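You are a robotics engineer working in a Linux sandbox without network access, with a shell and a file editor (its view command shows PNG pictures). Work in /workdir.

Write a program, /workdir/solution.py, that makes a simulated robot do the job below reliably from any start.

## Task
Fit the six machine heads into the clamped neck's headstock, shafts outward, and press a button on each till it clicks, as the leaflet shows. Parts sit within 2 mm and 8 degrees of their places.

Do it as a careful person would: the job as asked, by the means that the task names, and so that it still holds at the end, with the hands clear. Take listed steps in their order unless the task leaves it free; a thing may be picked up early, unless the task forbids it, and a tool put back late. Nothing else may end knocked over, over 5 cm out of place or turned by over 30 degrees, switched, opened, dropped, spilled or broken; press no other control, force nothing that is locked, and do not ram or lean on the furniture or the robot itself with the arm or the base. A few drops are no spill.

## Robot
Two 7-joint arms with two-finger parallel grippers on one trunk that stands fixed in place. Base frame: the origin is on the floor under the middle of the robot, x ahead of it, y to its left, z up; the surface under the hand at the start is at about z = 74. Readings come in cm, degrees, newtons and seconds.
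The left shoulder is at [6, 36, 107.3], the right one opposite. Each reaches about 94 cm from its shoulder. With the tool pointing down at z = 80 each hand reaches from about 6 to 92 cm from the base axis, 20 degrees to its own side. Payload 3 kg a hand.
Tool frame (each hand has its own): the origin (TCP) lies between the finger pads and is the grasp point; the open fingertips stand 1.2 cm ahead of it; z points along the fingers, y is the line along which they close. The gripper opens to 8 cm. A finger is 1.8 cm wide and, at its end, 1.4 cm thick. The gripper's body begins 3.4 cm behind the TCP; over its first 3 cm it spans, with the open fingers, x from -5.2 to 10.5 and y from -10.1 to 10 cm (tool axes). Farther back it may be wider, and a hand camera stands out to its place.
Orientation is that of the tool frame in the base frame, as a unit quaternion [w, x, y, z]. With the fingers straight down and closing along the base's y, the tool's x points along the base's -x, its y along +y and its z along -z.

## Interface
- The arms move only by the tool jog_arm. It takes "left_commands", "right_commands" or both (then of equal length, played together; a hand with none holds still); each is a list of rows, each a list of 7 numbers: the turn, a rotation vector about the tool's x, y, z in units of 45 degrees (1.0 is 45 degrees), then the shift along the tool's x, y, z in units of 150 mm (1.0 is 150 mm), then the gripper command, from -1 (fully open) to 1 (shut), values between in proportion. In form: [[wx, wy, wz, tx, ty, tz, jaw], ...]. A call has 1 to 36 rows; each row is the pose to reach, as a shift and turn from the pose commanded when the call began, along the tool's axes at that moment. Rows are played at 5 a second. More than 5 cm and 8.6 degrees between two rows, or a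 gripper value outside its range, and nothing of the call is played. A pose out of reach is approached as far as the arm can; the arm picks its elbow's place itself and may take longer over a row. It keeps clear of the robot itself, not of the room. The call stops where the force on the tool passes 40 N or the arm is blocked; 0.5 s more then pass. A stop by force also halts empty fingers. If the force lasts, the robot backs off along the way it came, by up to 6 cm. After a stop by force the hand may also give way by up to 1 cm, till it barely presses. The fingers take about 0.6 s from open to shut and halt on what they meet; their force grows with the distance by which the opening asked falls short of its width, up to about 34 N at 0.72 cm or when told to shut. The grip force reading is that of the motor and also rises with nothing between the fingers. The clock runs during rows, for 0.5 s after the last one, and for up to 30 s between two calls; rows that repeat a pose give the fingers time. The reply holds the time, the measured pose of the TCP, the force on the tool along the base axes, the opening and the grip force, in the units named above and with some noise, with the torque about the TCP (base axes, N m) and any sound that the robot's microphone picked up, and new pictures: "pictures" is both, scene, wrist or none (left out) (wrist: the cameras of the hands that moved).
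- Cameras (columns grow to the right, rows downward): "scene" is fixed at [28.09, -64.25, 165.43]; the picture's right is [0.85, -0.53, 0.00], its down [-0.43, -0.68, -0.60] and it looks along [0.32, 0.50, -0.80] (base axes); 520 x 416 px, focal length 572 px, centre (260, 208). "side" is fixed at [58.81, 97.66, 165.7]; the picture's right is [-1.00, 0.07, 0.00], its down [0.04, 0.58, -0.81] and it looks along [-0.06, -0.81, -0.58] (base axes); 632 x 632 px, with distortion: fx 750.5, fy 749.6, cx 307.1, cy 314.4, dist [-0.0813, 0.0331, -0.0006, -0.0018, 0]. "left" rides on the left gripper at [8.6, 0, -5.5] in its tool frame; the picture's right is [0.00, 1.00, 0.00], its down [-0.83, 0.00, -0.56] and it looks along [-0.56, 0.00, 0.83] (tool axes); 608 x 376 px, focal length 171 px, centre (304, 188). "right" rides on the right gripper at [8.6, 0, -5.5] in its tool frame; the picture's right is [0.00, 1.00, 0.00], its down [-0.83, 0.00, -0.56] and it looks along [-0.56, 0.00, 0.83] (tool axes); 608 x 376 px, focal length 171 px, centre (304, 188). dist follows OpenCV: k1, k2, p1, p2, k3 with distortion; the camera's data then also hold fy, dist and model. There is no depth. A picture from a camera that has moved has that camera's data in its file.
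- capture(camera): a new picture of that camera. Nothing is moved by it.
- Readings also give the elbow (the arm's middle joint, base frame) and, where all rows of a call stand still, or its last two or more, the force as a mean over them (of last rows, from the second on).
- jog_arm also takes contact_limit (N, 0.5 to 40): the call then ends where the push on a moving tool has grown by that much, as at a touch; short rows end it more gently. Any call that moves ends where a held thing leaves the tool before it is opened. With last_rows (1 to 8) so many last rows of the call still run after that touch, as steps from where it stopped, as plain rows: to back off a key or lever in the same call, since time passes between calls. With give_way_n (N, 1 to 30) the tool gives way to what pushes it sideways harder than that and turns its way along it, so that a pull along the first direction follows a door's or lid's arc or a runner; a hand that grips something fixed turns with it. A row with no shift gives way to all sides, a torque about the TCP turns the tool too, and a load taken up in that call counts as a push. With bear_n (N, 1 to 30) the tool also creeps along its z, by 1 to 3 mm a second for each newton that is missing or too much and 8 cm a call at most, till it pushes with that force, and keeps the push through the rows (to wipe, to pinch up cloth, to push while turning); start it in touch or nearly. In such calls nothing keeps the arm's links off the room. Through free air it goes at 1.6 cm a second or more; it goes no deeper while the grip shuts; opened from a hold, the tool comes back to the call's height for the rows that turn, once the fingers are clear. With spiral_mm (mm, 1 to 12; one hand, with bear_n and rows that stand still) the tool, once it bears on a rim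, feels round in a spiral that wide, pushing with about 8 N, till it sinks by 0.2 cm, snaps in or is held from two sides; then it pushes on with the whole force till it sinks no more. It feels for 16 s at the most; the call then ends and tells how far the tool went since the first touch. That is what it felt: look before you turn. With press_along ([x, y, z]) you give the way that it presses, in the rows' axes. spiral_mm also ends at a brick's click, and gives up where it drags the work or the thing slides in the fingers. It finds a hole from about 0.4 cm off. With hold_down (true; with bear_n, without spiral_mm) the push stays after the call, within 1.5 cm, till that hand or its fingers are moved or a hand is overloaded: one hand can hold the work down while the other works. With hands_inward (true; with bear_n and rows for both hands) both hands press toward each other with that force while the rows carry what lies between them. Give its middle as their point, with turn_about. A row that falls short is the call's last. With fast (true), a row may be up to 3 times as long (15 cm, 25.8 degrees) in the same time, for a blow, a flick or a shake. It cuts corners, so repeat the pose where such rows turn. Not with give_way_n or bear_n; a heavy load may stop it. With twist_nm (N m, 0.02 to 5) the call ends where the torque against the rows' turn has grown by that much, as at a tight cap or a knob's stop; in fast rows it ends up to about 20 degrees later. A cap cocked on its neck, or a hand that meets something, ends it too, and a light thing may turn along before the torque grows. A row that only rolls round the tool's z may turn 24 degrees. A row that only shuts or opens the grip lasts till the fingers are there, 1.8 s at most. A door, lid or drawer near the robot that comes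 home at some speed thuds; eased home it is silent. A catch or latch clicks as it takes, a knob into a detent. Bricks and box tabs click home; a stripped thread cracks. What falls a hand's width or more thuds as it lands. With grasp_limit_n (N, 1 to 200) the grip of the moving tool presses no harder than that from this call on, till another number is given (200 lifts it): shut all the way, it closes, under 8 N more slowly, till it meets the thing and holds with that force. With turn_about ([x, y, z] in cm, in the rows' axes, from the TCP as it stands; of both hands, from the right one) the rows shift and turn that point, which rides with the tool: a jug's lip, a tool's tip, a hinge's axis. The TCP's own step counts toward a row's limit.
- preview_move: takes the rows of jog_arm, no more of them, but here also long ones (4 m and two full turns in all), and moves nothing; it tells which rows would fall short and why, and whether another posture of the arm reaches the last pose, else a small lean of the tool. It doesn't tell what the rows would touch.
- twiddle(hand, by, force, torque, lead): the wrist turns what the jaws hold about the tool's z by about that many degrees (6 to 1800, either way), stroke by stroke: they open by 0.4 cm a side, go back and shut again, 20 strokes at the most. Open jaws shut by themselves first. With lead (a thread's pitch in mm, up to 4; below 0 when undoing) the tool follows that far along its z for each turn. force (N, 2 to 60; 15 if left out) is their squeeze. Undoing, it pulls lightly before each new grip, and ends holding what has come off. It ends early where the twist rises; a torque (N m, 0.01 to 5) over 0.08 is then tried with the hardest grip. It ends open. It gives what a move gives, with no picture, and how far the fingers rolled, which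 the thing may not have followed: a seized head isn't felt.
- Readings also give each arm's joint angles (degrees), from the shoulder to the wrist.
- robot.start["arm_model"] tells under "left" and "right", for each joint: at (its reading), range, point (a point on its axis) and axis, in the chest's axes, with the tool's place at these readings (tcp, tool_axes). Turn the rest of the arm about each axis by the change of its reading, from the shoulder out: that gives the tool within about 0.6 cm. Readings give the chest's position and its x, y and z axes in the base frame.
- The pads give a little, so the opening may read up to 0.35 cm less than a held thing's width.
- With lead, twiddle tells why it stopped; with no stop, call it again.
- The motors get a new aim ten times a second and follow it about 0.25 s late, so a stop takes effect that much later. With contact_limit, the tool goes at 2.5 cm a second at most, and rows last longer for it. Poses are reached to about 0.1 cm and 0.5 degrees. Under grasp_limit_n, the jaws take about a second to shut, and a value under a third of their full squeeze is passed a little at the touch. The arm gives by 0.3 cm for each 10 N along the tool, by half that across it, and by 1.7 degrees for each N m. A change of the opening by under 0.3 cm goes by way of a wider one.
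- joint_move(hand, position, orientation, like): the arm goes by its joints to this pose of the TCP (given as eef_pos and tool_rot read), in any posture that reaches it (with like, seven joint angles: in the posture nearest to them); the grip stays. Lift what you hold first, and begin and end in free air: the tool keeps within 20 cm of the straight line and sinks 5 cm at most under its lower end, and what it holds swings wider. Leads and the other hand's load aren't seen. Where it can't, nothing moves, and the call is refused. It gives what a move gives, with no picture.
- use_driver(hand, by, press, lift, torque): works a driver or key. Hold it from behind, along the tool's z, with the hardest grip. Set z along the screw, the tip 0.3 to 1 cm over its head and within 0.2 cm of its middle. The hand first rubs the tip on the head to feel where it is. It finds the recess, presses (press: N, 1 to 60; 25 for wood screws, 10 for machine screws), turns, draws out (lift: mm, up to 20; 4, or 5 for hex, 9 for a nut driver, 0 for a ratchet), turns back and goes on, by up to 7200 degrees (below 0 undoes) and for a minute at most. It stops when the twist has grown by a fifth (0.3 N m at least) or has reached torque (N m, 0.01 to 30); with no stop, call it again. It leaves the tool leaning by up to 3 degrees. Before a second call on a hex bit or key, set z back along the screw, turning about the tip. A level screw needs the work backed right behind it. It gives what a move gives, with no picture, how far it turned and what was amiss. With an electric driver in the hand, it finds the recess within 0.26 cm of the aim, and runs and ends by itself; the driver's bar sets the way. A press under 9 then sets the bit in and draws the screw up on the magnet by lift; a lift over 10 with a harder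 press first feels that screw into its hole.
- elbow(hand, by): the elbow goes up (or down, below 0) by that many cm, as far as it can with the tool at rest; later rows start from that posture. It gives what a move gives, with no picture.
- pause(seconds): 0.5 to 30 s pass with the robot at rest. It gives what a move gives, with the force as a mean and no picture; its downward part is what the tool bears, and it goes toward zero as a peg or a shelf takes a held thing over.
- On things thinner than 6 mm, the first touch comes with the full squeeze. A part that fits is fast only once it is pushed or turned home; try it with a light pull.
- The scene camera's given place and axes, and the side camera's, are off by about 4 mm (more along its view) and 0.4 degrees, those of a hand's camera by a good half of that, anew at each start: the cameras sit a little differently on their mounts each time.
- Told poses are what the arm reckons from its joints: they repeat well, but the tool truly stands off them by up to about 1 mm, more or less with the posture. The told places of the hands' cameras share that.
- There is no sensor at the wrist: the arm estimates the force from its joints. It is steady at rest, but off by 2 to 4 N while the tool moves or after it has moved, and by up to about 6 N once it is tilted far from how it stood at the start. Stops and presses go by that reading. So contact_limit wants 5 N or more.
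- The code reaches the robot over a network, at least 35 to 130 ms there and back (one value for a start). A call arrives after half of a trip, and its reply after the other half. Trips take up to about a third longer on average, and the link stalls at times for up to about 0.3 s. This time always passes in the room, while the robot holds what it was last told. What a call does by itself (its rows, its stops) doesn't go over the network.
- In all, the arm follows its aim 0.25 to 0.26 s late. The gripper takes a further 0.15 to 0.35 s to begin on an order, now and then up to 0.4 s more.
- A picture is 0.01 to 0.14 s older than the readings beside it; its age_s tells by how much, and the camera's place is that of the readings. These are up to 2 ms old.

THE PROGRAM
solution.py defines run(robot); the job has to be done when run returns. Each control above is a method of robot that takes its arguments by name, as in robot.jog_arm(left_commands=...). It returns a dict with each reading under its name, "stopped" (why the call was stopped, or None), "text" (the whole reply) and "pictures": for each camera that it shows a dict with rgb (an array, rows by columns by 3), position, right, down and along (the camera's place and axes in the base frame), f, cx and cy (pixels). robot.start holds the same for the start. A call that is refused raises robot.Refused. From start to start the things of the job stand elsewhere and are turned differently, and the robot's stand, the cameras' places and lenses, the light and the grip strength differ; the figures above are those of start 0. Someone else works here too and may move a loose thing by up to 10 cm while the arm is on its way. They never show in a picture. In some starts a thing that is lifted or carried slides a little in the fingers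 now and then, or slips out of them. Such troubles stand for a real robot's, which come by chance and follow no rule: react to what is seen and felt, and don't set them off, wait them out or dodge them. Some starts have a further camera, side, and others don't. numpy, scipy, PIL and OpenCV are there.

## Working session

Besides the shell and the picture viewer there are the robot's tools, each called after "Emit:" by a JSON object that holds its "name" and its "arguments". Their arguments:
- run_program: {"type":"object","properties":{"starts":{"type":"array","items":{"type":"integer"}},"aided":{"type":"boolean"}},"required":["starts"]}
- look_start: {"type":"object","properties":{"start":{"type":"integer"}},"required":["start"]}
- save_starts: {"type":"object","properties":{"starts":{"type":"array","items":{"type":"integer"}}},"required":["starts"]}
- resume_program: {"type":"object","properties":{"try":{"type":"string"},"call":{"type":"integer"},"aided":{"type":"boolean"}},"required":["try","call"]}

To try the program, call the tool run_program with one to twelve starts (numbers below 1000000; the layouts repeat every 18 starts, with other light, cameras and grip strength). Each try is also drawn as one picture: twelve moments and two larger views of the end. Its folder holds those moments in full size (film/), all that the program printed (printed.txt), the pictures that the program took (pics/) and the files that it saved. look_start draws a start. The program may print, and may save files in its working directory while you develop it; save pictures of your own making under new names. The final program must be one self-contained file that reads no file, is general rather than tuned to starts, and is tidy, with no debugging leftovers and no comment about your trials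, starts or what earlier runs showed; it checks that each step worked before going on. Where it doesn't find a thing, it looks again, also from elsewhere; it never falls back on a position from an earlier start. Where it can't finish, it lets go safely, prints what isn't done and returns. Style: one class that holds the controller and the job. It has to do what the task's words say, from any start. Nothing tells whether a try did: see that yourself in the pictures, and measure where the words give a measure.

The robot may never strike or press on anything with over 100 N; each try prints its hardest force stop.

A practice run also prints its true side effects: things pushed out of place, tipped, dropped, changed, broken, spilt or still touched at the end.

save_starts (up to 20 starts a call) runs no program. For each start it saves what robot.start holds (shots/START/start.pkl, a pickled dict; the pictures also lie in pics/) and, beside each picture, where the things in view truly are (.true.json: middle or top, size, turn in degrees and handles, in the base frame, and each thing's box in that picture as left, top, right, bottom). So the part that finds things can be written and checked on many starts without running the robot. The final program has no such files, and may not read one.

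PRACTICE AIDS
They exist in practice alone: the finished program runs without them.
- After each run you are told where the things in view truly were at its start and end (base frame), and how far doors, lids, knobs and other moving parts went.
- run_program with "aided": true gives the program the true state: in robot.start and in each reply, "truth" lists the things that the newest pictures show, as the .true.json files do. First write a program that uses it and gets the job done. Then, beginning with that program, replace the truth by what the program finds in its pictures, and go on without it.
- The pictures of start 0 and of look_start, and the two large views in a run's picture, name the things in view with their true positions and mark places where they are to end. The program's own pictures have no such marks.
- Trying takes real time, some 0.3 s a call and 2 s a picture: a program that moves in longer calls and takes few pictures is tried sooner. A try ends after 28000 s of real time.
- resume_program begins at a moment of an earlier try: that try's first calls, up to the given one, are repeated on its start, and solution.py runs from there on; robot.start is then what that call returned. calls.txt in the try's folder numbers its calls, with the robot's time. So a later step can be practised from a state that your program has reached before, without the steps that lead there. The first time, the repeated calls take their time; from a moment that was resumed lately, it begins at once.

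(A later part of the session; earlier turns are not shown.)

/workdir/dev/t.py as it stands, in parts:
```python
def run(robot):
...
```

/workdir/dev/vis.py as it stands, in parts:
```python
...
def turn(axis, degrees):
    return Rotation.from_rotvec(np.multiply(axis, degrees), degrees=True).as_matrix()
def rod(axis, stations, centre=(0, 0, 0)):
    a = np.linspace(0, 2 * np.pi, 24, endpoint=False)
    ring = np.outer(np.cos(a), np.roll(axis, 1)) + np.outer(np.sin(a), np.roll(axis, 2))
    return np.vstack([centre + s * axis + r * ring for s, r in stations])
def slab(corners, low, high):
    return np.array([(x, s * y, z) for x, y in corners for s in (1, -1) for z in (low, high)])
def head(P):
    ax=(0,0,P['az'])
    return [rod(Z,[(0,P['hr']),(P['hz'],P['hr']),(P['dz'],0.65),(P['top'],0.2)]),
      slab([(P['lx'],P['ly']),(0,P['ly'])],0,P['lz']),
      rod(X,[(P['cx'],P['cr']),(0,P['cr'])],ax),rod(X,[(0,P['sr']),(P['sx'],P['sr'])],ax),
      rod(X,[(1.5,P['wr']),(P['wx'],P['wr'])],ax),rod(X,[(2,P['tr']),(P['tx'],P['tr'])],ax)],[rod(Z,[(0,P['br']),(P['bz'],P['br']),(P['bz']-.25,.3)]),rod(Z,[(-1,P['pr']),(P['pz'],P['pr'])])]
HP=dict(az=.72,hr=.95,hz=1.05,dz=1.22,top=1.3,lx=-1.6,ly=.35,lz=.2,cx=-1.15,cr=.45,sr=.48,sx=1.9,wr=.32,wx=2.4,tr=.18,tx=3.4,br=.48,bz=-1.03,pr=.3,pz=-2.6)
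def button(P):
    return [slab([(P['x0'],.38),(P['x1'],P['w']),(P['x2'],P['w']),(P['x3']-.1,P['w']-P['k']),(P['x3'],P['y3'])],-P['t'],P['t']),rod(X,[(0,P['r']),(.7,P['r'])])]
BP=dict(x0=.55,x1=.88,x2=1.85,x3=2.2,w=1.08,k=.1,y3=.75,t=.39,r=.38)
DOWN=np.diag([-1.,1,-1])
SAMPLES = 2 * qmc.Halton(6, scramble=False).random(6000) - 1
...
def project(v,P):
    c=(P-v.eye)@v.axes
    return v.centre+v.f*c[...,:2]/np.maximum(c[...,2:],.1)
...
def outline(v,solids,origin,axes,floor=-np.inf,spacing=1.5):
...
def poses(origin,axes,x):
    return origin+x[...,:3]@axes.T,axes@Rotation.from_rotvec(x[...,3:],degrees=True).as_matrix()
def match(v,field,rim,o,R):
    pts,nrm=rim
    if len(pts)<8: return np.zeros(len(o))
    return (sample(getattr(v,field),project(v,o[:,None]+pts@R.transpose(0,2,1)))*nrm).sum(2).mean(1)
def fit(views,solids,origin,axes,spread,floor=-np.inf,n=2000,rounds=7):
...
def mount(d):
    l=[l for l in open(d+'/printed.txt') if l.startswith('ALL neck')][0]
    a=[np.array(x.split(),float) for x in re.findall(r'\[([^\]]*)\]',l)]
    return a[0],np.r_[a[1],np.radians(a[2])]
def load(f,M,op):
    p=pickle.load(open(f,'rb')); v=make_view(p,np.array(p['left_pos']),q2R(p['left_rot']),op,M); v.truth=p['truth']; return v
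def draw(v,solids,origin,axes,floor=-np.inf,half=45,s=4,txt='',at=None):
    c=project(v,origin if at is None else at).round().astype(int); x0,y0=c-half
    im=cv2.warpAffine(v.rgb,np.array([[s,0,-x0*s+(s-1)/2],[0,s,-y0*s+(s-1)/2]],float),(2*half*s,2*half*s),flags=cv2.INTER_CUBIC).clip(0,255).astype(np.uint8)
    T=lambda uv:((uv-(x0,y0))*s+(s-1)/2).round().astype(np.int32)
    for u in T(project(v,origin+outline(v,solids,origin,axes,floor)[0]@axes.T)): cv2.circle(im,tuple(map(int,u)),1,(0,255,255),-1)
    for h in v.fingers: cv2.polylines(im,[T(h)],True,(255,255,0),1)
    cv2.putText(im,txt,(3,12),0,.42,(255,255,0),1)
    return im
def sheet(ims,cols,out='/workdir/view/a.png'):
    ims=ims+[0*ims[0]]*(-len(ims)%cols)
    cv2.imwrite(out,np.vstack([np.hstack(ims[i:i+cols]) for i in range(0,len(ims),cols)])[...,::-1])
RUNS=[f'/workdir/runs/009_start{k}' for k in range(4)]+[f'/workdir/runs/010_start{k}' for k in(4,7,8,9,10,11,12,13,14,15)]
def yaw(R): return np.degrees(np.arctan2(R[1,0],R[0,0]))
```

View /workdir/view/a.png

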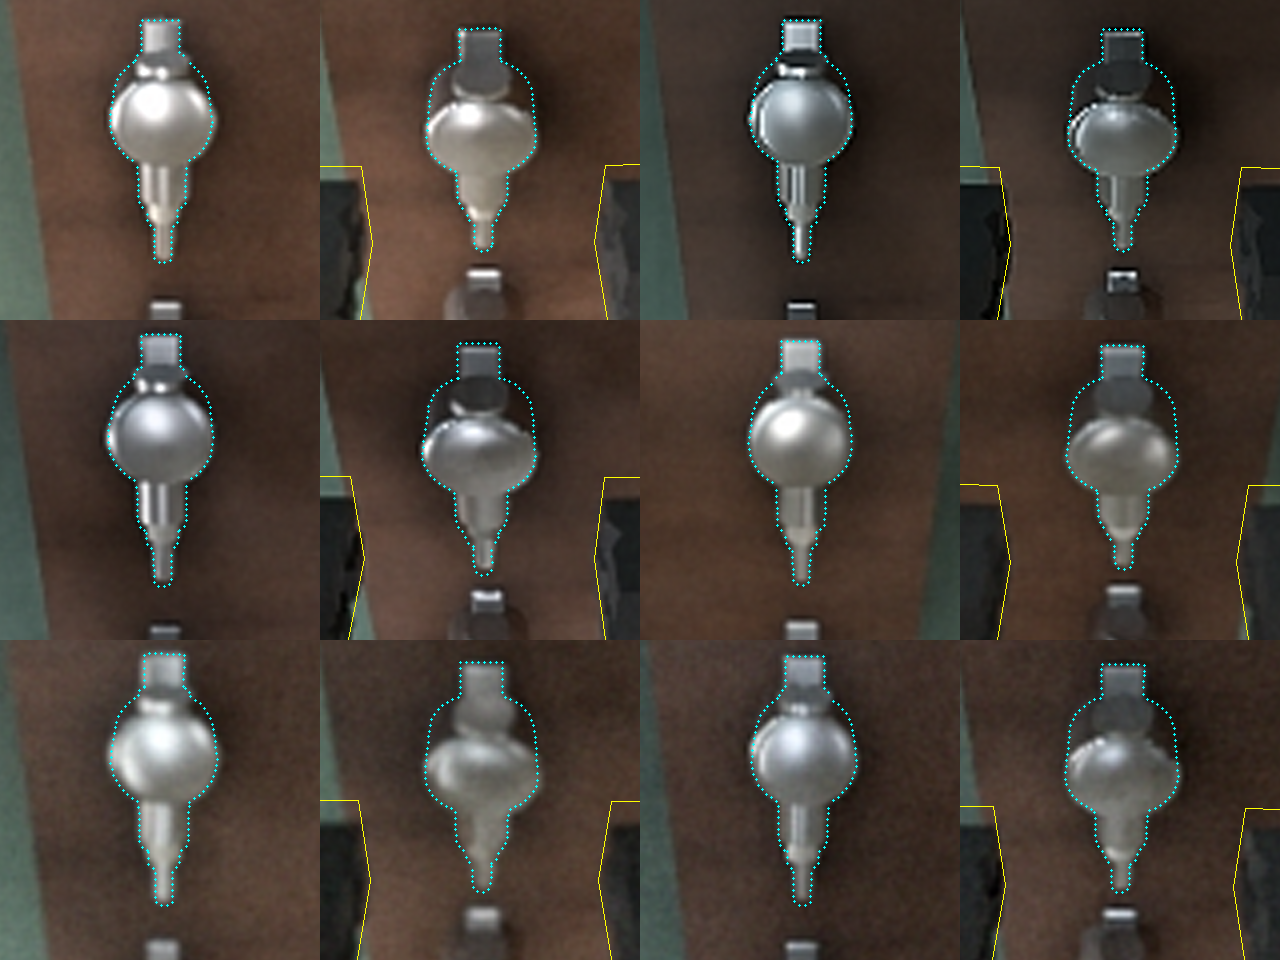

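```bash
cd /workdir; python3 - <<'E'
s=open('dev/vis.py').read()
s=s.replace("rod(Z,[(0,P['hr']),(P['hz'],P['hr']),(P['dz'],0.65),(P['top'],0.2)])","rod(Z,[(P['hz'],P['hr']),(P['dz'],0.65),(P['top'],0.2)])")
s=s.replace("slab([(P['lx'],P['ly']),(0,P['ly'])],0,P['lz'])","slab([(P['lx'],P['ly']),(-.6,P['ly'])],0,P['lz'])")
s=s.replace("(P['cx'],P['cr']),(0,P['cr'])","(P['cx'],P['cr']),(-.6,P['cr'])").replace("[(0,P['sr']),(P['sx']","[(.6,P['sr']),(P['sx']")
open('dev/vis.py','w').write(s)
E
cat > view/r.py <<'E'
exec(open('/workdir/dev/vis.py').read())
def tune(model,P,items,keys,spread):
    P=dict(P)
    for it in range(3):
        S=model(P)
        for I in items:
            g=fit(I['v'],S,I['o'],I['R'],spread,I['floor'],n=400,rounds=6); I['o'],I['R']=g.origin,g.axes; I['s']=g.score
        print('score',np.mean([I['s'] for I in items]))
        for k in keys:
            ds=np.array([-.06,-.03,0,.03,.06]); sc=[]
            for d in ds:
                S=model({**P,k:P[k]+d})
                sc.append(np.mean([match(v,'sharp',outline(v,S,I['o'],I['R'],I['floor'],1.),I['o'][None],I['R'][None])[0] for I in items for v in I['v']]))
            c=np.polyfit(ds,sc,2); P[k]=round(P[k]+float(np.clip(-c[1]/2/c[0],-.06,.06) if c[0]<0 else ds[np.argmax(sc)]),3)
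        print(P)
    return P
items=[];its=[]
for d in RUNS:
    ctr,M=mount(d); k=0
    va=load(f'{d}/h{k}a.pkl',M,3.6); vb=load(f'{d}/h{k}b.pkl',M,3.6)
    t=min([t for t in va.truth if 'head' in t['name']],key=lambda t:np.linalg.norm((t['centre']-vb.tcp)[:2]))
    R=turn(Z,t['yaw']+90); p=np.array(t['centre'])-.85*R[:,0]; p[2]=ctr[2]-3
    items.append(dict(v=[va,vb],o=p,R=R,floor=0))
    va=load(f'{d}/b{k}a.pkl',M,2.4); vb=load(f'{d}/b{k}b.pkl',M,2.4)
    t=min([t for t in va.truth if 'button' in t['name']],key=lambda t:np.linalg.norm((t['centre']-vb.tcp)[:2]))
    R=vb.tool@DOWN; p=np.array(t['centre'])-1.1*R[:,0]; p[2]=ctr[2]-3.9
    R=R@turn(X,90); g=fit([va,vb],button(BP),p,R,(.3,0,.3,0,12,0),ctr[2]-4.4)
    its.append(dict(v=[va,vb],o=g.origin,R=g.axes,floor=ctr[2]-4.35))
tune(lambda P:head(P)[0],HP,items,'az hr hz dz lx ly lz cx cr sr sx wr wx tr tx'.split(),(.15,.15,0,0,0,2))
tune(button,BP,its,'x0 x1 x2 x3 w y3 t r'.split(),(.15,0,.15,0,2,0))
E
time python3 view/r.py
```

```text
score 0.77635133
{'az': 0.66, 'hr': 0.979, 'hz': 1.076, 'dz': 1.239, 'top': 1.3, 'lx': -1.546, 'ly': 0.359, 'lz': 0.26, 'cx': -1.105, 'cr': 0.448, 'sr': 0.453, 'sx': 1.84, 'wr': 0.325, 'wx': 2.366, 'tr': 0.186, 'tx': 3.356, 'br': 0.48, 'bz': -1.03, 'pr': 0.3, 'pz': -2.6}
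score 0.80727947
{'az': 0.684, 'hr': 0.974, 'hz': 1.077, 'dz': 1.256, 'top': 1.3, 'lx': -1.55, 'ly': 0.356, 'lz': 0.29, 'cx': -1.11, 'cr': 0.446, 'sr': 0.45, 'sx': 1.858, 'wr': 0.329, 'wx': 2.339, 'tr': 0.188, 'tx': 3.335, 'br': 0.48, 'bz': -1.03, 'pr': 0.3, 'pz': -2.6}
score 0.8103226
{'az': 0.7, 'hr': 0.973, 'hz': 1.078, 'dz': 1.316, 'top': 1.3, 'lx': -1.548, 'ly': 0.354, 'lz': 0.292, 'cx': -1.12, 'cr': 0.446, 'sr': 0.444, 'sx': 1.861, 'wr': 0.333, 'wx': 2.33, 'tr': 0.189, 'tx': 3.326, 'br': 0.48, 'bz': -1.03, 'pr': 0.3, 'pz': -2.6}
score 0.8644349
{'x0': 0.61, 'x1': 0.865, 'x2': 1.853, 'x3': 2.212, 'w': 1.069, 'k': 0.1, 'y3': 0.81, 't': 0.399, 'r': 0.408}
score 0.8790344
{'x0': 0.55, 'x1': 0.805, 'x2': 1.872, 'x3': 2.21, 'w': 1.071, 'k': 0.1, 'y3': 0.816, 't': 0.4, 'r': 0.403}
score 0.8785349
{'x0': 0.61, 'x1': 0.805, 'x2': 1.871, 'x3': 2.204, 'w': 1.072, 'k': 0.1, 'y3': 0.819, 't': 0.403, 'r': 0.399}
real	0m41.327s
user	0m40.922s
sys	0m0.548s
```

```bash
cd /workdir; cat >> dev/vis.py <<'E'
HP.update({'az':.7,'hr':.97,'hz':1.08,'dz':1.27,'top':1.35,'lx':-1.55,'ly':.355,'lz':.29,'cx':-1.12,'cr':.445,'sr':.445,'sx':1.86,'wr':.33,'wx':2.33,'tr':.19,'tx':3.33})
BP.update({'x0':.58,'x1':.81,'x2':1.87,'x3':2.2,'w':1.07,'y3':.82,'t':.4,'r':.4})
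H,POST=head(HP); B=button(BP)
E
cat > view/r.py <<'E'
exec(open('/workdir/dev/vis.py').read())
ims=[]
HOUS=[rod(Z,[(0,.95),(1.0,.95)])]
for d in RUNS:
  ctr,M=mount(d)
  for k in(0,1):
    v=load(f'{d}/h{k}d.pkl',M,1.8)
    t=min([t for t in v.truth if 'head' in t['name']],key=lambda t:np.linalg.norm(t['centre']-v.tcp))
    R=v.tool@DOWN; piv=np.array([0,0,.7]); p=v.tcp+R@[0,0,-1.45]+R@piv
    S=[s-piv for s in H+POST+HOUS]
    g=max((fit([v],S,p-.4*Z,R@turn(Z,a),(.15,0,.7,0,10,8),n=1500) for a in(-12,0,12)),key=lambda g:g.sharp)
    c=g.origin+g.axes@([.89,0,-.65]-piv)
    print(d[-7:],k,R.T@(g.origin-p),Rotation.from_matrix(R.T@g.axes).as_rotvec(degrees=True),round(g.score,2),'| truth',np.round(t['yaw']+90-yaw(R)),t['tilt']-90,R.T@(t['centre']-c))
    if d[-2:] in('t8','11','12','13','14','t0'): ims+=[draw(v,S,g.origin,g.axes,at=v.tcp-1.7*Z,half=40,txt=d[-7:])]
sheet(ims,4)
E
time python3 view/r.py
```

```text
_start0 0 [-0.13  0.    0.18] [ 0.    1.63 -0.76] 0.52 | truth -0.0 0 [ 0.07 -0.09 -0.2 ]
_start0 1 [-0.01  0.    0.12] [0.   1.13 0.77] 0.39 | truth 0.0 0 [-0.01 -0.09 -0.05]
_start1 0 [-0.04 -0.    0.06] [0.   0.43 0.78] 0.49 | truth 0.0 0 [-0.04 -0.04 -0.04]
_start1 1 [-0.02 -0.    0.13] [-0.    1.06  0.34] 0.53 | truth 0.0 0 [ 0.06  0.   -0.03]
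_start2 0 [ 0.   -0.    0.12] [0.   1.67 0.07] 0.57 | truth 1.0 0 [ 0.14  0.05 -0.08]
_start2 1 [ 0.02 -0.    0.01] [ 0.    1.16 -0.05] 0.53 | truth 0.0 0 [-0.08 -0.    0.02]
_start3 0 [-0.09 -0.    0.21] [0.   1.3  0.43] 0.54 | truth -0.0 0 [ 0.04  0.04 -0.12]
_start3 1 [ 0.04 -0.    0.1 ] [0.   0.26 0.94] 0.48 | truth 0.0 0 [-0.05 -0.01 -0.07]
_start4 0 [ 0.1  -0.    0.08] [ 0.   -0.53  0.15] 0.58 | truth -0.0 0 [-0.15  0.05 -0.07]
_start4 1 [ 0.11 -0.    0.03] [-0.   -0.53  0.22] 0.54 | truth -0.0 0 [-0.22 -0.04 -0.01]
_start7 0 [ 0.1  -0.    0.01] [0.   0.07 0.91] 0.44 | truth -0.0 0 [-0.19  0.03  0.03]
_start7 1 [ 0.   -0.    0.08] [0.   0.59 0.09] 0.51 | truth -1.0 0 [-0.06 -0.04 -0.01]
_start8 0 [0.07 0.01 0.  ] [-0.16  1.56  8.32] 0.45 | truth 9.0 1 [-0.12  0.01  0.  ]
_start8 1 [-0.02  0.    0.13] [0.   1.02 1.15] 0.45 | truth 1.0 0 [ 0.02  0.01 -0.05]
_start9 0 [-0.04 -0.    0.04] [-0.    0.22 -0.65] 0.57 | truth 0.0 0 [-0.    0.11 -0.01]
_start9 1 [ 0.06  0.   -0.  ] [ 0.    0.9  -0.78] 0.58 | truth -1.0 0 [-0.06  0.04  0.04]
start10 0 [-0.06  0.    0.05] [ 0.    0.89 -1.54] 0.44 | truth -1.0 0 [0.03 0.01 0.01]
start10 1 [ 0.15 -0.03 -0.09] [ -0.06  -0.57 -12.73] 0.47 | truth -12.0 0 [-0.24  0.03  0.14]
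start11 0 [-0.02  0.01 -0.1 ] [-0.07 -0.68 -9.72] 0.53 | truth -9.0 0 [ 0.04 -0.    0.07]
start11 1 [ 0.06 -0.   -0.03] [ 0.    0.55 -0.55] 0.44 | truth -1.0 0 [-0.06 -0.1   0.07]
start12 0 [ 0.15  0.03 -0.26] [-0.45  4.32 10.13] 0.47 | truth 9.0 4 [-0.18 -0.02  0.09]
start12 1 [ 0.1   0.02 -0.05] [-0.11  1.06  7.17] 0.5 | truth 7.0 0 [-0.09 -0.01  0.08]
start13 0 [0.09 0.   0.02] [0.   0.52 0.12] 0.43 | truth -0.0 0 [-0.13  0.06 -0.05]
start13 1 [-0.01  0.    0.05] [ 0.02  0.2  -8.71] 0.52 | truth -9.0 0 [-0.11 -0.01  0.03]
start14 0 [ 0.11  0.02 -0.87] [-0.85  8.09 10.92] 0.39 | truth 11.0 8 [-0.09  0.07  0.03]
start14 1 [ 0.03 -0.   -0.04] [0.  0.2 0.4] 0.48 | truth 0.0 0 [-0.11  0.06  0.  ]
start15 0 [-0.02  0.    0.05] [-0.    0.2  -0.85] 0.41 | truth 0.0 0 [-0.03  0.06 -0.03]
start15 1 [ 0.04 -0.   -0.03] [ 0.    0.73 -0.69] 0.53 | truth 0.0 0 [-0.1   0.    0.09]
real	0m8.489s
user	0m8.503s
sys	0m0.201s
```

View /workdir/view/a.png

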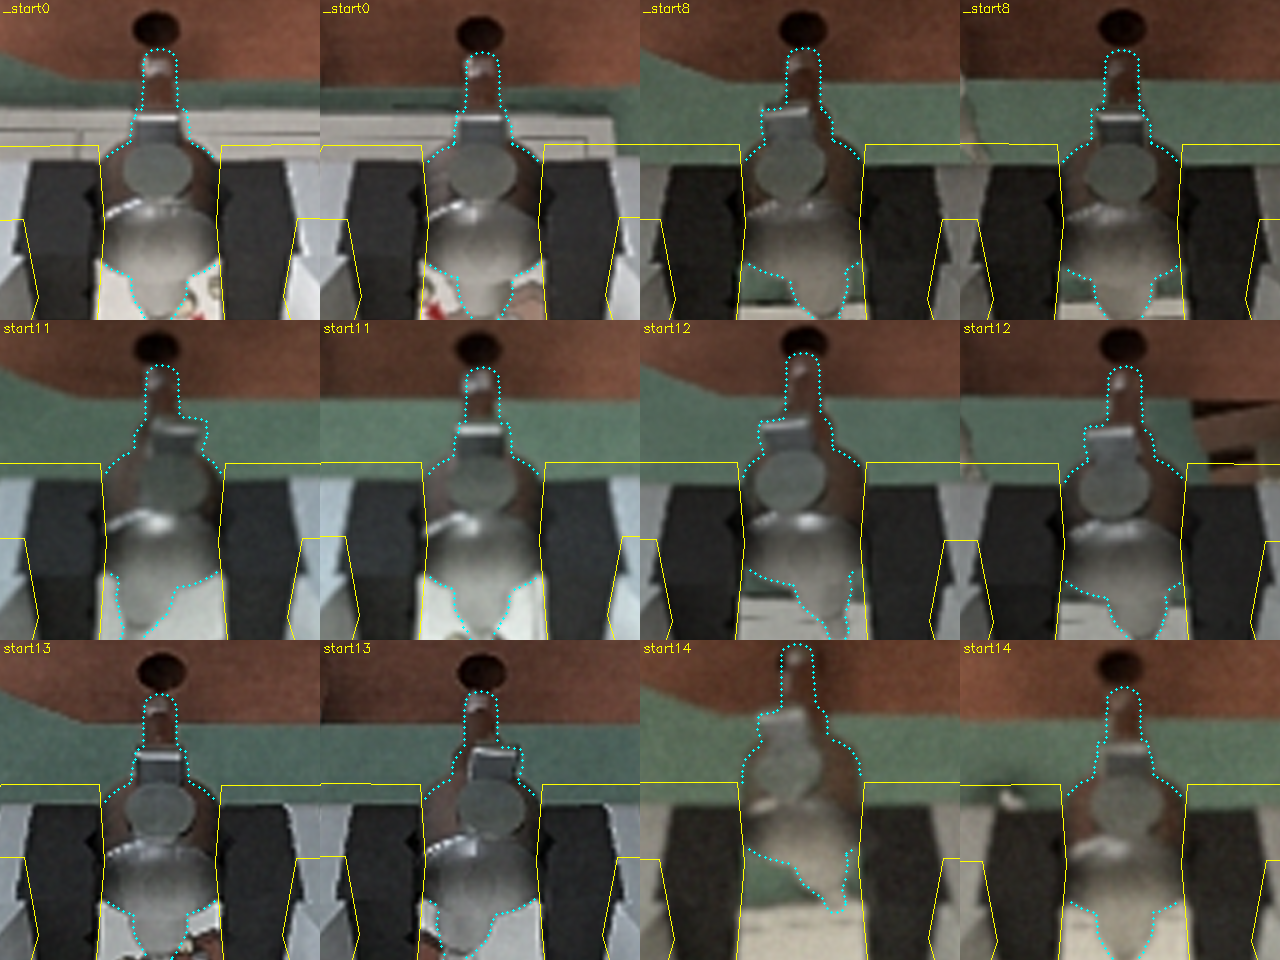

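```bash
cd /workdir; cat >> dev/vis.py <<'E'
from scipy.spatial import ConvexHull
def solid(points): return SimpleNamespace(points=points,planes=np.unique(ConvexHull(points).equations.round(5),axis=0))
def hides(s,points,eye,margin):
    a=points@s.planes[:,:3].T+s.planes[:,3]-margin
    b=(eye-points)@s.planes[:,:3].T
    t=-a/np.where(abs(b)<1e-9,1e-9,b)
    return np.where(b<0,t,0).max(1).clip(0)<np.where(b>=0,t,1).min(1)
FINGER=[solid(np.array([(x,y,z) for z,*ys in sl for y in ys for x in(-.9,.9)])) for sl in([(1.25,0,1.45),(-.9,0,1.9)],[(0,.9,1.7),(-3.4,1.3,4.6)])]
_mv=make_view
def make_view(pic,tcp,tool,opening,mount):
    v=_mv(pic,tcp,tool,opening,mount); v.opening=opening; return v
def outline(v,solids,origin,axes,floor=-np.inf,spacing=1.5):
    pts,nrm=[],[]; eye=(v.eye-origin)@axes
    for s in solids:
        uv=project(v,origin+s.points@axes.T).astype(np.float32)
        i=cv2.convexHull(uv,returnPoints=False)[:,0]; rim,uv=s.points[i],uv[i]
        d=np.roll(uv,-1,0)-uv; run=np.r_[0,np.cumsum(np.linalg.norm(d,axis=1))]
        at=np.arange(spacing/2,run[-1],spacing); i=np.searchsorted(run,at)-1; t=((at-run[i])/np.diff(run)[i])[:,None]
        p=rim[i]+t*(np.roll(rim,-1,0)-rim)[i]
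        keep=np.ones(len(p),bool)
        for o in solids:
            if o is not s: keep&=~hides(o,p,eye,0.01)
        a=2*np.arctan2(d[i,0],-d[i,1])
        pts.append(p[keep]); nrm.append(np.stack([np.cos(a),np.sin(a)],1)[keep])
    pts,nrm=np.vstack(pts),np.vstack(nrm); w=origin+pts@axes.T; px=project(v,w)
    keep=(w[:,2]>floor)&(px>1).all(1)&(px<(606,322)).all(1)
    for side in(1,-1):
        loc=lambda q:((q-v.tcp)@v.tool)*(1,side,1)-(0,v.opening/2,0)
        for f in FINGER: keep&=~hides(f,loc(w),loc(v.eye),0.05)
    return pts[keep],nrm[keep]
def fit(views,solids,origin,axes,spread,floor=-np.inf,n=2000,rounds=7,pull=0.0):
    spread=np.array(spread,float); best=np.zeros(6); width=spread.copy()
    for k in range(rounds):
        rims=[outline(v,solids,*poses(origin,axes,best),floor) for v in views]
        x=np.clip(best+width*SAMPLES[:n if k==0 else 250],-spread,spread)
        s=sum(match(v,'wide' if k<2 else 'sharp',r,*poses(origin,axes,x)) for v,r in zip(views,rims))/len(views)
        s=s-(pull*(x/np.maximum(spread,1e-9))**2).sum(1)
        best=x[s.argmax()]; width=width*(.35 if k==0 else .5)
    o,R=poses(origin,axes,best[None])
    return SimpleNamespace(origin=o[0],axes=R[0],shift=best,score=np.mean([match(v,'edges',r,o,R)[0] for v,r in zip(views,rims)]),sharp=s.max())
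def S_(l,piv=0): return [solid(s-piv) for s in l]
HOUS=[rod(Z,[(0,.95),(1.05,.95)])]
def rv(R): return Rotation.from_matrix(R).as_rotvec(degrees=True)
E
cat > view/r.py <<'E'
exec(open('/workdir/dev/vis.py').read())
ims=[]; piv=np.array([0,0,.7]); S=S_(H+POST+HOUS,piv); SH=S_(H); SB=S_(B); E=[]
for d in RUNS:
  ctr,M=mount(d)
  for k in(0,1):
    v=load(f'{d}/h{k}d.pkl',M,1.8)
    t=min([t for t in v.truth if 'head' in t['name']],key=lambda t:np.linalg.norm(t['centre']-v.tcp))
    R=v.tool@DOWN; p=v.tcp+R@[0,0,-1.45]+R@piv
    g=max((fit([v],S,p-.4*Z,R@turn(Z,a),(.2,0,.7,0,10,8),n=1500,pull=np.array([.03,0,0,0,0,0])) for a in(-12,0,12)),key=lambda g:g.sharp)
    c=g.origin+g.axes@([.89,0,-.65]-piv); r=rv(R.T@g.axes)
    E.append([*(R.T@(t['centre']-c)),r[1]-t['tilt']+90,r[2]-(t['yaw']+90-yaw(R)),g.score])
    va=load(f'{d}/b{k}a.pkl',M,2.4); vb=load(f'{d}/b{k}b.pkl',M,2.4); vc=load(f'{d}/b{k}c.pkl',M,.76)
    t=min([t for t in va.truth if 'button' in t['name']],key=lambda t:np.linalg.norm((t['centre']-vb.tcp)[:2]))
    R=vb.tool@DOWN; p=np.array(t['centre'])-1.1*R[:,0]; p[2]=ctr[2]-3.9
    g=fit([va],SB,p+[.3,.3,0],R@turn(X,90),(.8,0,.8,0,15,0),ctr[2]-4.35)
    h=fit([va,vb],SB,g.origin,g.axes,(.3,.3,.2,0,3,0),ctr[2]-4.35)
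    Rc=vc.tool@DOWN; q=vc.tcp+Rc@[-1.38,0,-1.05]
    i=fit([vc],SB,q,Rc@turn(X,90),(.4,0,0.05,0,0,0))
    j=fit([vc],SB,i.origin,i.axes,(.4,.5,0,0,0,10))
    tc=min([t for t in vc.truth if 'button' in t['name']],key=lambda t:np.linalg.norm(t['centre']-vc.tcp))
    print(d[-7:],k,R.T@(g.origin-p),round(g.shift[4],1),round(g.score,2),'|',R.T@(h.origin-p),round(h.score,2),'|',i.shift[[0,2]],round(i.score,2),j.shift[[0,1,5]],(Rc.T@(tc['centre']-q))-[1.1,0,0])
    if k==0 and len(ims)<15: ims+=[draw(v,SB,h.origin,h.axes,ctr[2]-4.35,half=26,s=5) for v in(va,vb)]+[draw(vc,SB,j.origin,j.axes,half=26,s=5,at=j.origin+j.axes[:,0])]
print('heads in hand',np.mean(E,0),np.std(E,0),np.min(E,0),np.max(E,0))
sheet(ims[:12],6)
E
time python3 view/r.py
```

```text
_start0 0 [-0.13  0.06 -0.  ] -0.2 0.9 | [-0.22  0.03  0.23] 0.91 | [-0.1   0.02] 0.85 [ 0.08 -0.11  2.5 ] [-0.16 -0.01  0.  ]
_start0 1 [-0.05  0.09  0.  ] -0.8 0.91 | [-0.12  0.08  0.2 ] 0.91 | [0.06 0.04] 0.81 [ 0.3  -0.34  6.95] [-0.02 -0.02  0.03]
_start1 0 [-0.12  0.07 -0.  ] 0.3 0.87 | [-0.07  0.06  0.01] 0.87 | [-0.   -0.05] 0.77 [ 0.3  -0.34  6.65] [-0.04  0.06 -0.02]
_start1 1 [ 0.   -0.04  0.  ] 0.7 0.91 | [-0.04 -0.02  0.09] 0.87 | [ 0.17 -0.05] 0.78 [ 0.37 -0.4   6.77] [0.14 0.03 0.06]
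_start2 0 [ 0.03 -0.03 -0.  ] -0.5 0.9 | [ 0.03 -0.03 -0.01] 0.88 | [-0.04  0.01] 0.82 [-0.04  0.06 -1.99] [-0.02 -0.01  0.06]
_start2 1 [0.04 0.05 0.  ] 0.3 0.9 | [ 0.05  0.05 -0.03] 0.89 | [0.1  0.04] 0.84 [ 0.06 -0.07  1.19] [-0.07 -0.01  0.15]
_start3 0 [-0.05  0.01  0.  ] 1.1 0.9 | [ 0.02  0.03 -0.14] 0.86 | [ 0.01 -0.05] 0.75 [ 0.3  -0.29  3.25] [-0.06  0.02 -0.03]
_start3 1 [-0.06  0.05 -0.  ] 0.9 0.89 | [-0.    0.03 -0.11] 0.87 | [-0.1  -0.01] 0.77 [ 0.32 -0.33  5.7 ] [-0.19  0.   -0.  ]
_start4 0 [0.04 0.1  0.  ] 0.4 0.9 | [-0.03  0.1   0.07] 0.88 | [0.06 0.05] 0.72 [-0.13  0.08  1.32] [-0.07  0.04  0.05]
_start4 1 [ 0.01  0.22 -0.  ] -9.0 0.9 | [-0.02  0.23  0.06] 0.87 | [-0.18  0.  ] 0.78 [ 0.14 -0.15  2.59] [-0.18  0.03 -0.09]
_start7 0 [ 0.01 -0.03 -0.  ] 0.2 0.9 | [-0.   -0.03 -0.03] 0.89 | [ 0.08 -0.02] 0.78 [ 0.14 -0.14  2.49] [-0.03  0.    0.08]
_start7 1 [-0.02 -0.02 -0.  ] 0.3 0.91 | [-0.01 -0.01  0.  ] 0.87 | [ 0.01 -0.05] 0.79 [ 0.07 -0.08  1.4 ] [ 0.06 -0.02  0.  ]
_start8 0 [-0.09 -0.04  0.  ] 1.6 0.92 | [-0.05 -0.01 -0.08] 0.91 | [ 0.04 -0.05] 0.76 [ 0.16 -0.2   4.92] [-0.08 -0.03  0.03]
_start8 1 [-0.04 -0.09  0.  ] 0.2 0.92 | [-0.03 -0.09 -0.06] 0.91 | [ 0.12 -0.05] 0.81 [ 0.3  -0.38  8.49] [-0.07 -0.03  0.07]
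_start9 0 [ 0.05 -0.05 -0.  ] -0.4 0.9 | [ 0.16 -0.06 -0.15] 0.87 | [-0.08  0.03] 0.8 [ 0.34 -0.32  3.66] [-0.03  0.03  0.01]
_start9 1 [ 0.03 -0.03 -0.  ] 0.3 0.88 | [ 0.09 -0.05 -0.1 ] 0.87 | [-0.13  0.03] 0.79 [ 0.29 -0.29  3.16] [-0.15 -0.03  0.01]
start10 0 [ 0.04 -0.07 -0.  ] -0.2 0.89 | [ 0.03 -0.08 -0.  ] 0.88 | [-0.    0.05] 0.79 [ 0.34 -0.34  3.7 ] [ 0.01 -0.03  0.06]
start10 1 [ 0.1  -0.07 -0.  ] -2.4 0.91 | [ 0.12 -0.08 -0.08] 0.9 | [0.03 0.05] 0.76 [ 0.28 -0.29  3.53] [0.14 0.04 0.06]
start11 0 [-0.07 -0.03 -0.  ] -0.8 0.91 | [-0.1  -0.07  0.05] 0.91 | [-0.12  0.05] 0.77 [ 0.25 -0.24  2.31] [ 0.01 -0.03  0.  ]
start11 1 [-0.09 -0.11 -0.  ] -0.6 0.88 | [-0.11 -0.1   0.03] 0.9 | [-0.19  0.05] 0.75 [ 0.25 -0.26  3.04] [ 0.04 -0.09 -0.1 ]
start12 0 [-0.01 -0.    0.  ] -0.2 0.9 | [ 0.07  0.02 -0.15] 0.88 | [ 0.   -0.01] 0.79 [ 0.36 -0.38  6.72] [-0.04 -0.02 -0.02]
start12 1 [0.01 0.04 0.  ] -2.7 0.91 | [ 0.12  0.05 -0.14] 0.91 | [ 0.16 -0.03] 0.83 [ 0.04 -0.06  1.31] [ 0.12 -0.    0.  ]
start13 0 [ 0.03 -0.01  0.  ] -1.0 0.9 | [ 0.03 -0.   -0.01] 0.87 | [0.02 0.  ] 0.8 [ 0.21 -0.24  4.48] [-0.12 -0.03  0.07]
start13 1 [ 0.03 -0.   -0.  ] -0.7 0.9 | [ 0.06  0.03 -0.06] 0.89 | [0.1  0.03] 0.77 [ 0.35 -0.41  8.88] [-0.02  0.01 -0.01]
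start14 0 [ 0.07 -0.03 -0.  ] -0.1 0.88 | [0.06 0.02 0.  ] 0.84 | [ 0.02 -0.01] 0.77 [ 0.07 -0.05 -0.92] [ 0.09  0.02 -0.09]
start14 1 [ 0.1   0.05 -0.  ] -1.2 0.89 | [ 0.07  0.05 -0.02] 0.86 | [ 0.27 -0.01] 0.77 [ 0.05 -0.1   3.33] [ 0.13 -0.01  0.1 ]
start15 0 [ 0.05  0.02 -0.  ] -0.2 0.91 | [-0.02  0.01  0.09] 0.89 | [-0.02  0.02] 0.75 [ 0.3  -0.27  2.88] [0.1  0.04 0.05]
start15 1 [-0.   -0.02  0.  ] -0.1 0.91 | [-0.05 -0.03  0.11] 0.9 | [-0.11  0.04] 0.79 [ 0.21 -0.18  1.1 ] [0.01 0.01 0.  ]
heads in hand [-0.07  0.01  0.01  0.49  0.12  0.42] [0.07 0.05 0.07 0.46 0.52 0.04] [-0.23 -0.11 -0.1  -0.3  -0.8   0.33] [0.13 0.1  0.14 1.4  1.12 0.49]
real	0m13.677s
user	0m13.561s
sys	0m0.279s
```

View /workdir/view/a.png

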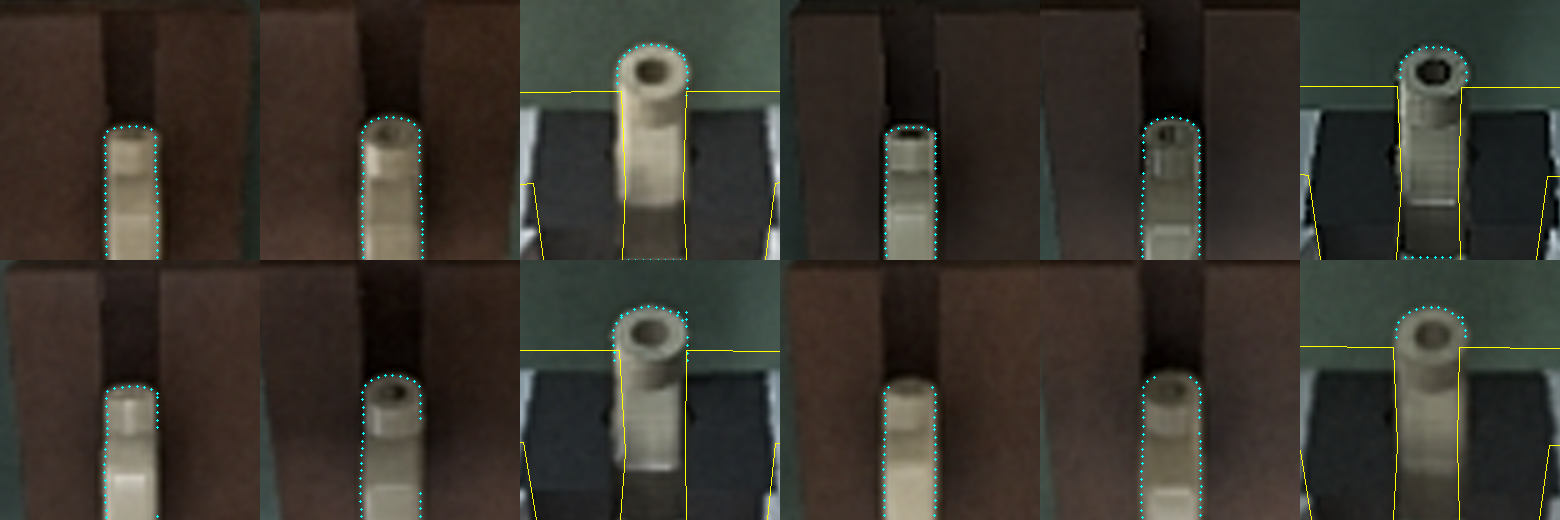

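```bash
cd /workdir; cat >> dev/vis.py <<'E'
def onto(v,uv,z):
    ray=v.axes@np.r_[(uv-v.centre)/v.f,1]
    return v.eye+ray*(z-v.eye[2])/ray[2]
def pale_spots(v,z):
    pale=cv2.GaussianBlur(v.rgb[...,[0,2]].min(2),(0,0),1.0)
    size=int(3.5*v.f/(v.eye[2]-z))|1
    ground=cv2.morphologyEx(pale,cv2.MORPH_OPEN,np.ones((size,size),np.uint8))
    around=cv2.medianBlur(pale.astype(np.uint8),size+8)
    mask=(pale>1.45*around+10)&(pale>ground+25)
    n,lab,st,cen=cv2.connectedComponentsWithStats(mask.astype(np.uint8))
    out=[]
    for k in range(1,n):
        p=onto(v,cen[k],z); d=(p-v.eye)@v.axes[:,2]
        area=st[k,4]*(d/v.f)**2
        if d>0 and .4<area<9: out.append(p)
    return out
E
cat > view/r.py <<'E'
exec(open('/workdir/dev/vis.py').read())
import time,sys
piv=np.array([.4,0,0]); SH=S_(H,piv); pb=np.array([1.2,0,0]); SB=S_(B,pb)
for d in RUNS[:14]:
  ctr,M=mount(d)
  for nm in('sv2','bb0'):
    v=load(f'{d}/{nm}.pkl',M,8 if nm=='sv2' else 2.8); t0=time.time(); out=[]
    for kind,S,zs,z,R0,sp,fl in(('head',SH,-2,-3,np.eye(3),(.7,.7,0,0,0,15),-9),('button',SB,-3.4,-3.9,turn(X,90),(.6,0,.6,0,15,0),-4.35)):
      if (kind=='head')!=(nm=='sv2') and d!=RUNS[0]: pass
      good=[];bad=[]
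      for p in pale_spots(v,ctr[2]+zs):
        if not(30<p[0]<95 and -10<p[1]<40): continue
        p[2]=ctr[2]+z
        g=max((fit([v],S,p,turn(Z,a)@R0,sp,ctr[2]+fl,n=300,rounds=2) for a in range(0,360,30)),key=lambda g:g.sharp)
        g=fit([v],S,g.origin,g.axes,np.array(sp)*.4,ctr[2]+fl,n=300,rounds=4)
        ts=[t for t in v.truth if kind in t['name'] and np.linalg.norm((t['centre']-g.origin)[:2])<1.2]
        if ts: good.append((round(g.score,2),int(yaw(g.axes))))
        else: bad.append(round(g.score,2))
      print(d[-7:],nm,kind,' '.join('%.2f/%d'%g for g in good),'BAD',len(bad),max(bad+[0]),round(time.time()-t0,1))
E
time python3 view/r.py
```

```text
_start0 sv2 head 0.61/-16 0.69/-15 0.69/-15 0.54/-16 0.57/-16 0.56/-16 BAD 11 0.47 1.9
_start0 sv2 button 0.60/-75 0.59/-78 0.76/-79 0.70/-76 0.64/-80 0.58/-89 BAD 11 0.63 2.6
_start0 bb0 head 0.70/-16 0.68/-17 0.70/-17 BAD 9 0.49 1.3
_start0 bb0 button 0.77/-86 0.80/-87 0.83/-86 0.81/-86 0.82/-83 0.58/-99 0.78/-80 BAD 6 0.86 1.8
_start1 sv2 head 0.75/-16 0.74/-16 0.45/-12 0.59/-16 0.59/-16 0.58/-15 0.52/-15 BAD 10 0.47 1.9
_start1 sv2 button 0.59/-105 0.58/-103 0.64/-103 0.50/-101 0.51/-106 0.47/-108 BAD 11 0.61 2.5
_start1 bb0 head 0.74/-15 0.70/-15 0.28/10 BAD 16 0.45 1.5
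_start1 bb0 button 0.79/82 0.77/-103 0.70/-100 0.79/-97 0.77/-98 0.79/-100 BAD 11 0.73 1.9
_start2 sv2 head 0.59/-24 0.49/-24 0.56/-24 0.50/-24 0.52/-25 0.53/-24 BAD 9 0.47 1.7
_start2 sv2 button 0.70/-92 0.76/-96 0.73/-94 0.64/-96 0.71/-91 0.69/-97 BAD 10 0.54 2.3
_start2 bb0 head 0.45/-21 0.68/-24 0.58/-25 0.53/-21 0.46/-21 BAD 11 0.39 1.7
_start2 bb0 button 0.87/-96 0.74/-94 0.85/-96 0.81/-95 0.76/-95 0.79/-91 BAD 9 0.64 2.3
_start3 sv2 head 0.79/25 0.31/-176 0.70/24 0.62/25 0.59/24 0.58/24 BAD 10 0.55 1.8
_start3 sv2 button 0.71/-102 0.57/-103 0.52/-103 0.65/-98 0.68/-106 0.45/112 BAD 8 0.68 2.4
_start3 bb0 head 0.82/24 0.82/25 0.81/25 0.83/25 BAD 10 0.52 1.6
_start3 bb0 button 0.84/-103 0.79/-105 0.82/-101 0.75/-106 0.86/-106 0.79/-101 BAD 8 0.51 2.2
_start4 sv2 head 0.57/-20 0.55/-20 0.54/-19 0.54/-20 0.52/-20 0.51/-21 BAD 10 0.53 1.8
_start4 sv2 button 0.47/129 0.49/135 0.52/-99 0.51/-69 0.61/-59 0.47/-51 BAD 9 0.63 2.4
_start4 bb0 head 0.73/-19 0.65/-20 0.58/-21 0.52/-21 0.36/-15 BAD 9 0.58 1.6
_start4 bb0 button 0.79/-80 0.69/-80 0.74/-91 0.68/-86 0.82/-90 0.79/-89 BAD 8 0.6 2.2
_start7 sv2 head 0.69/-4 0.69/-4 0.71/-4 0.60/-5 0.57/-4 0.62/-4 BAD 10 0.41 1.8
_start7 sv2 button 0.83/-72 0.80/-71 0.75/-69 0.69/-70 0.82/-71 0.82/-72 BAD 9 0.67 2.5
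_start7 bb0 head 0.83/-4 0.74/-4 0.73/-5 0.76/-4 BAD 9 0.5 1.5
_start7 bb0 button 0.68/105 0.85/-70 0.79/-72 0.78/105 0.79/109 0.74/103 BAD 6 0.61 2.1
_start8 sv2 head 0.72/6 0.66/7 0.67/6 0.57/7 0.60/6 0.57/6 BAD 10 0.53 1.8
_start8 sv2 button 0.55/84 0.53/-119 0.61/-111 0.74/-120 0.48/80 0.74/-123 BAD 8 0.62 2.3
_start8 bb0 head 0.76/5 0.73/5 0.70/7 0.72/5 0.23/9 BAD 12 0.54 1.9
_start8 bb0 button 0.70/-117 0.62/-117 0.75/-121 0.75/-114 0.69/-111 0.67/-111 BAD 11 0.67 2.6
_start9 sv2 head 0.55/-29 0.56/-29 0.63/-29 0.57/-29 0.56/-29 0.59/-29 BAD 8 0.41 1.4
_start9 sv2 button 0.39/133 0.47/-116 0.55/-106 0.48/-71 0.51/-80 0.50/-139 BAD 9 0.64 2.0
_start9 bb0 head 0.66/-29 0.54/-29 0.54/-30 0.48/-31 BAD 11 0.48 1.6
_start9 bb0 button 0.75/-102 0.72/-105 0.81/-102 0.61/-95 0.79/-100 0.71/-102 BAD 9 0.65 2.2
start10 sv2 head 0.79/26 0.60/26 0.58/26 0.61/26 BAD 10 0.43 1.5
start10 sv2 button 0.77/-48 0.80/-52 0.82/-45 0.77/-46 0.80/-46 0.81/-47 BAD 8 0.61 2.1
start10 bb0 head 0.83/27 0.77/25 0.79/28 0.80/28 BAD 12 0.42 1.8
start10 bb0 button 0.88/-51 0.83/-50 0.82/-54 0.75/-53 0.81/130 0.74/128 BAD 8 0.84 2.4
start11 sv2 head 0.55/7 0.51/6 0.48/6 0.54/7 0.48/6 0.51/6 BAD 9 0.44 1.6
start11 sv2 button 0.80/-46 0.82/-51 0.75/-46 0.79/-56 0.79/-42 0.76/-43 BAD 8 0.59 2.2
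start11 bb0 head 0.61/5 0.61/4 0.70/6 0.67/6 BAD 7 0.38 1.2
start11 bb0 button 0.79/-58 0.81/-54 0.79/-58 0.81/-53 0.82/119 0.83/124 BAD 5 0.59 1.7
start12 sv2 head 0.65/10 0.68/9 0.67/9 0.59/10 0.60/10 0.56/9 BAD 9 0.48 1.7
start12 sv2 button 0.82/-66 0.81/-68 0.75/-64 0.78/-66 0.76/-64 0.80/-65 BAD 9 0.71 2.3
start12 bb0 head 0.78/9 0.75/9 0.77/10 0.76/8 BAD 11 0.56 1.2
start12 bb0 button 0.75/111 0.72/112 0.74/99 0.79/110 0.77/101 0.65/108 BAD 9 0.68 1.6
start13 sv2 head 0.67/22 0.61/22 0.63/22 0.53/22 0.62/23 0.57/22 BAD 11 0.49 1.7
start13 sv2 button 0.62/-71 0.77/-72 0.73/-69 0.65/-79 0.76/-69 0.65/-72 BAD 10 0.66 2.2
start13 bb0 head 0.77/21 0.75/22 0.82/22 0.74/22 BAD 11 0.47 1.4
start13 bb0 button 0.84/-72 0.85/-71 0.74/-71 0.84/-75 0.73/-73 0.81/-72 BAD 9 0.65 2.0
start14 sv2 head 0.53/-3 0.55/-3 0.58/-2 0.52/-2 0.53/-2 0.57/-2 BAD 10 0.46 1.4
start14 sv2 button 0.64/-85 0.46/-50 0.60/-84 0.59/-67 0.66/-85 0.65/-75 BAD 9 0.63 2.0
start14 bb0 head 0.78/-3 0.64/-3 0.64/-3 0.64/-3 BAD 10 0.56 1.7
start14 bb0 button 0.82/-81 0.67/-82 0.80/-80 0.81/-82 0.82/-86 0.80/-80 BAD 8 0.55 2.3
start15 sv2 head 0.57/2 0.61/1 0.58/2 0.54/2 0.59/2 0.56/2 BAD 7 0.44 1.6
start15 sv2 button 0.63/-74 0.62/-51 0.78/-67 0.58/-51 0.73/-63 0.68/-61 BAD 7 0.58 2.2
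start15 bb0 head 0.76/1 0.77/1 0.77/2 0.70/0 0.47/10 BAD 12 0.54 2.1
start15 bb0 button 0.83/-68 0.82/-70 0.86/-70 0.77/-70 0.81/-71 0.83/-68 BAD 10 0.72 2.9
real	1m3.624s
user	1m3.633s
sys	0m0.160s
```

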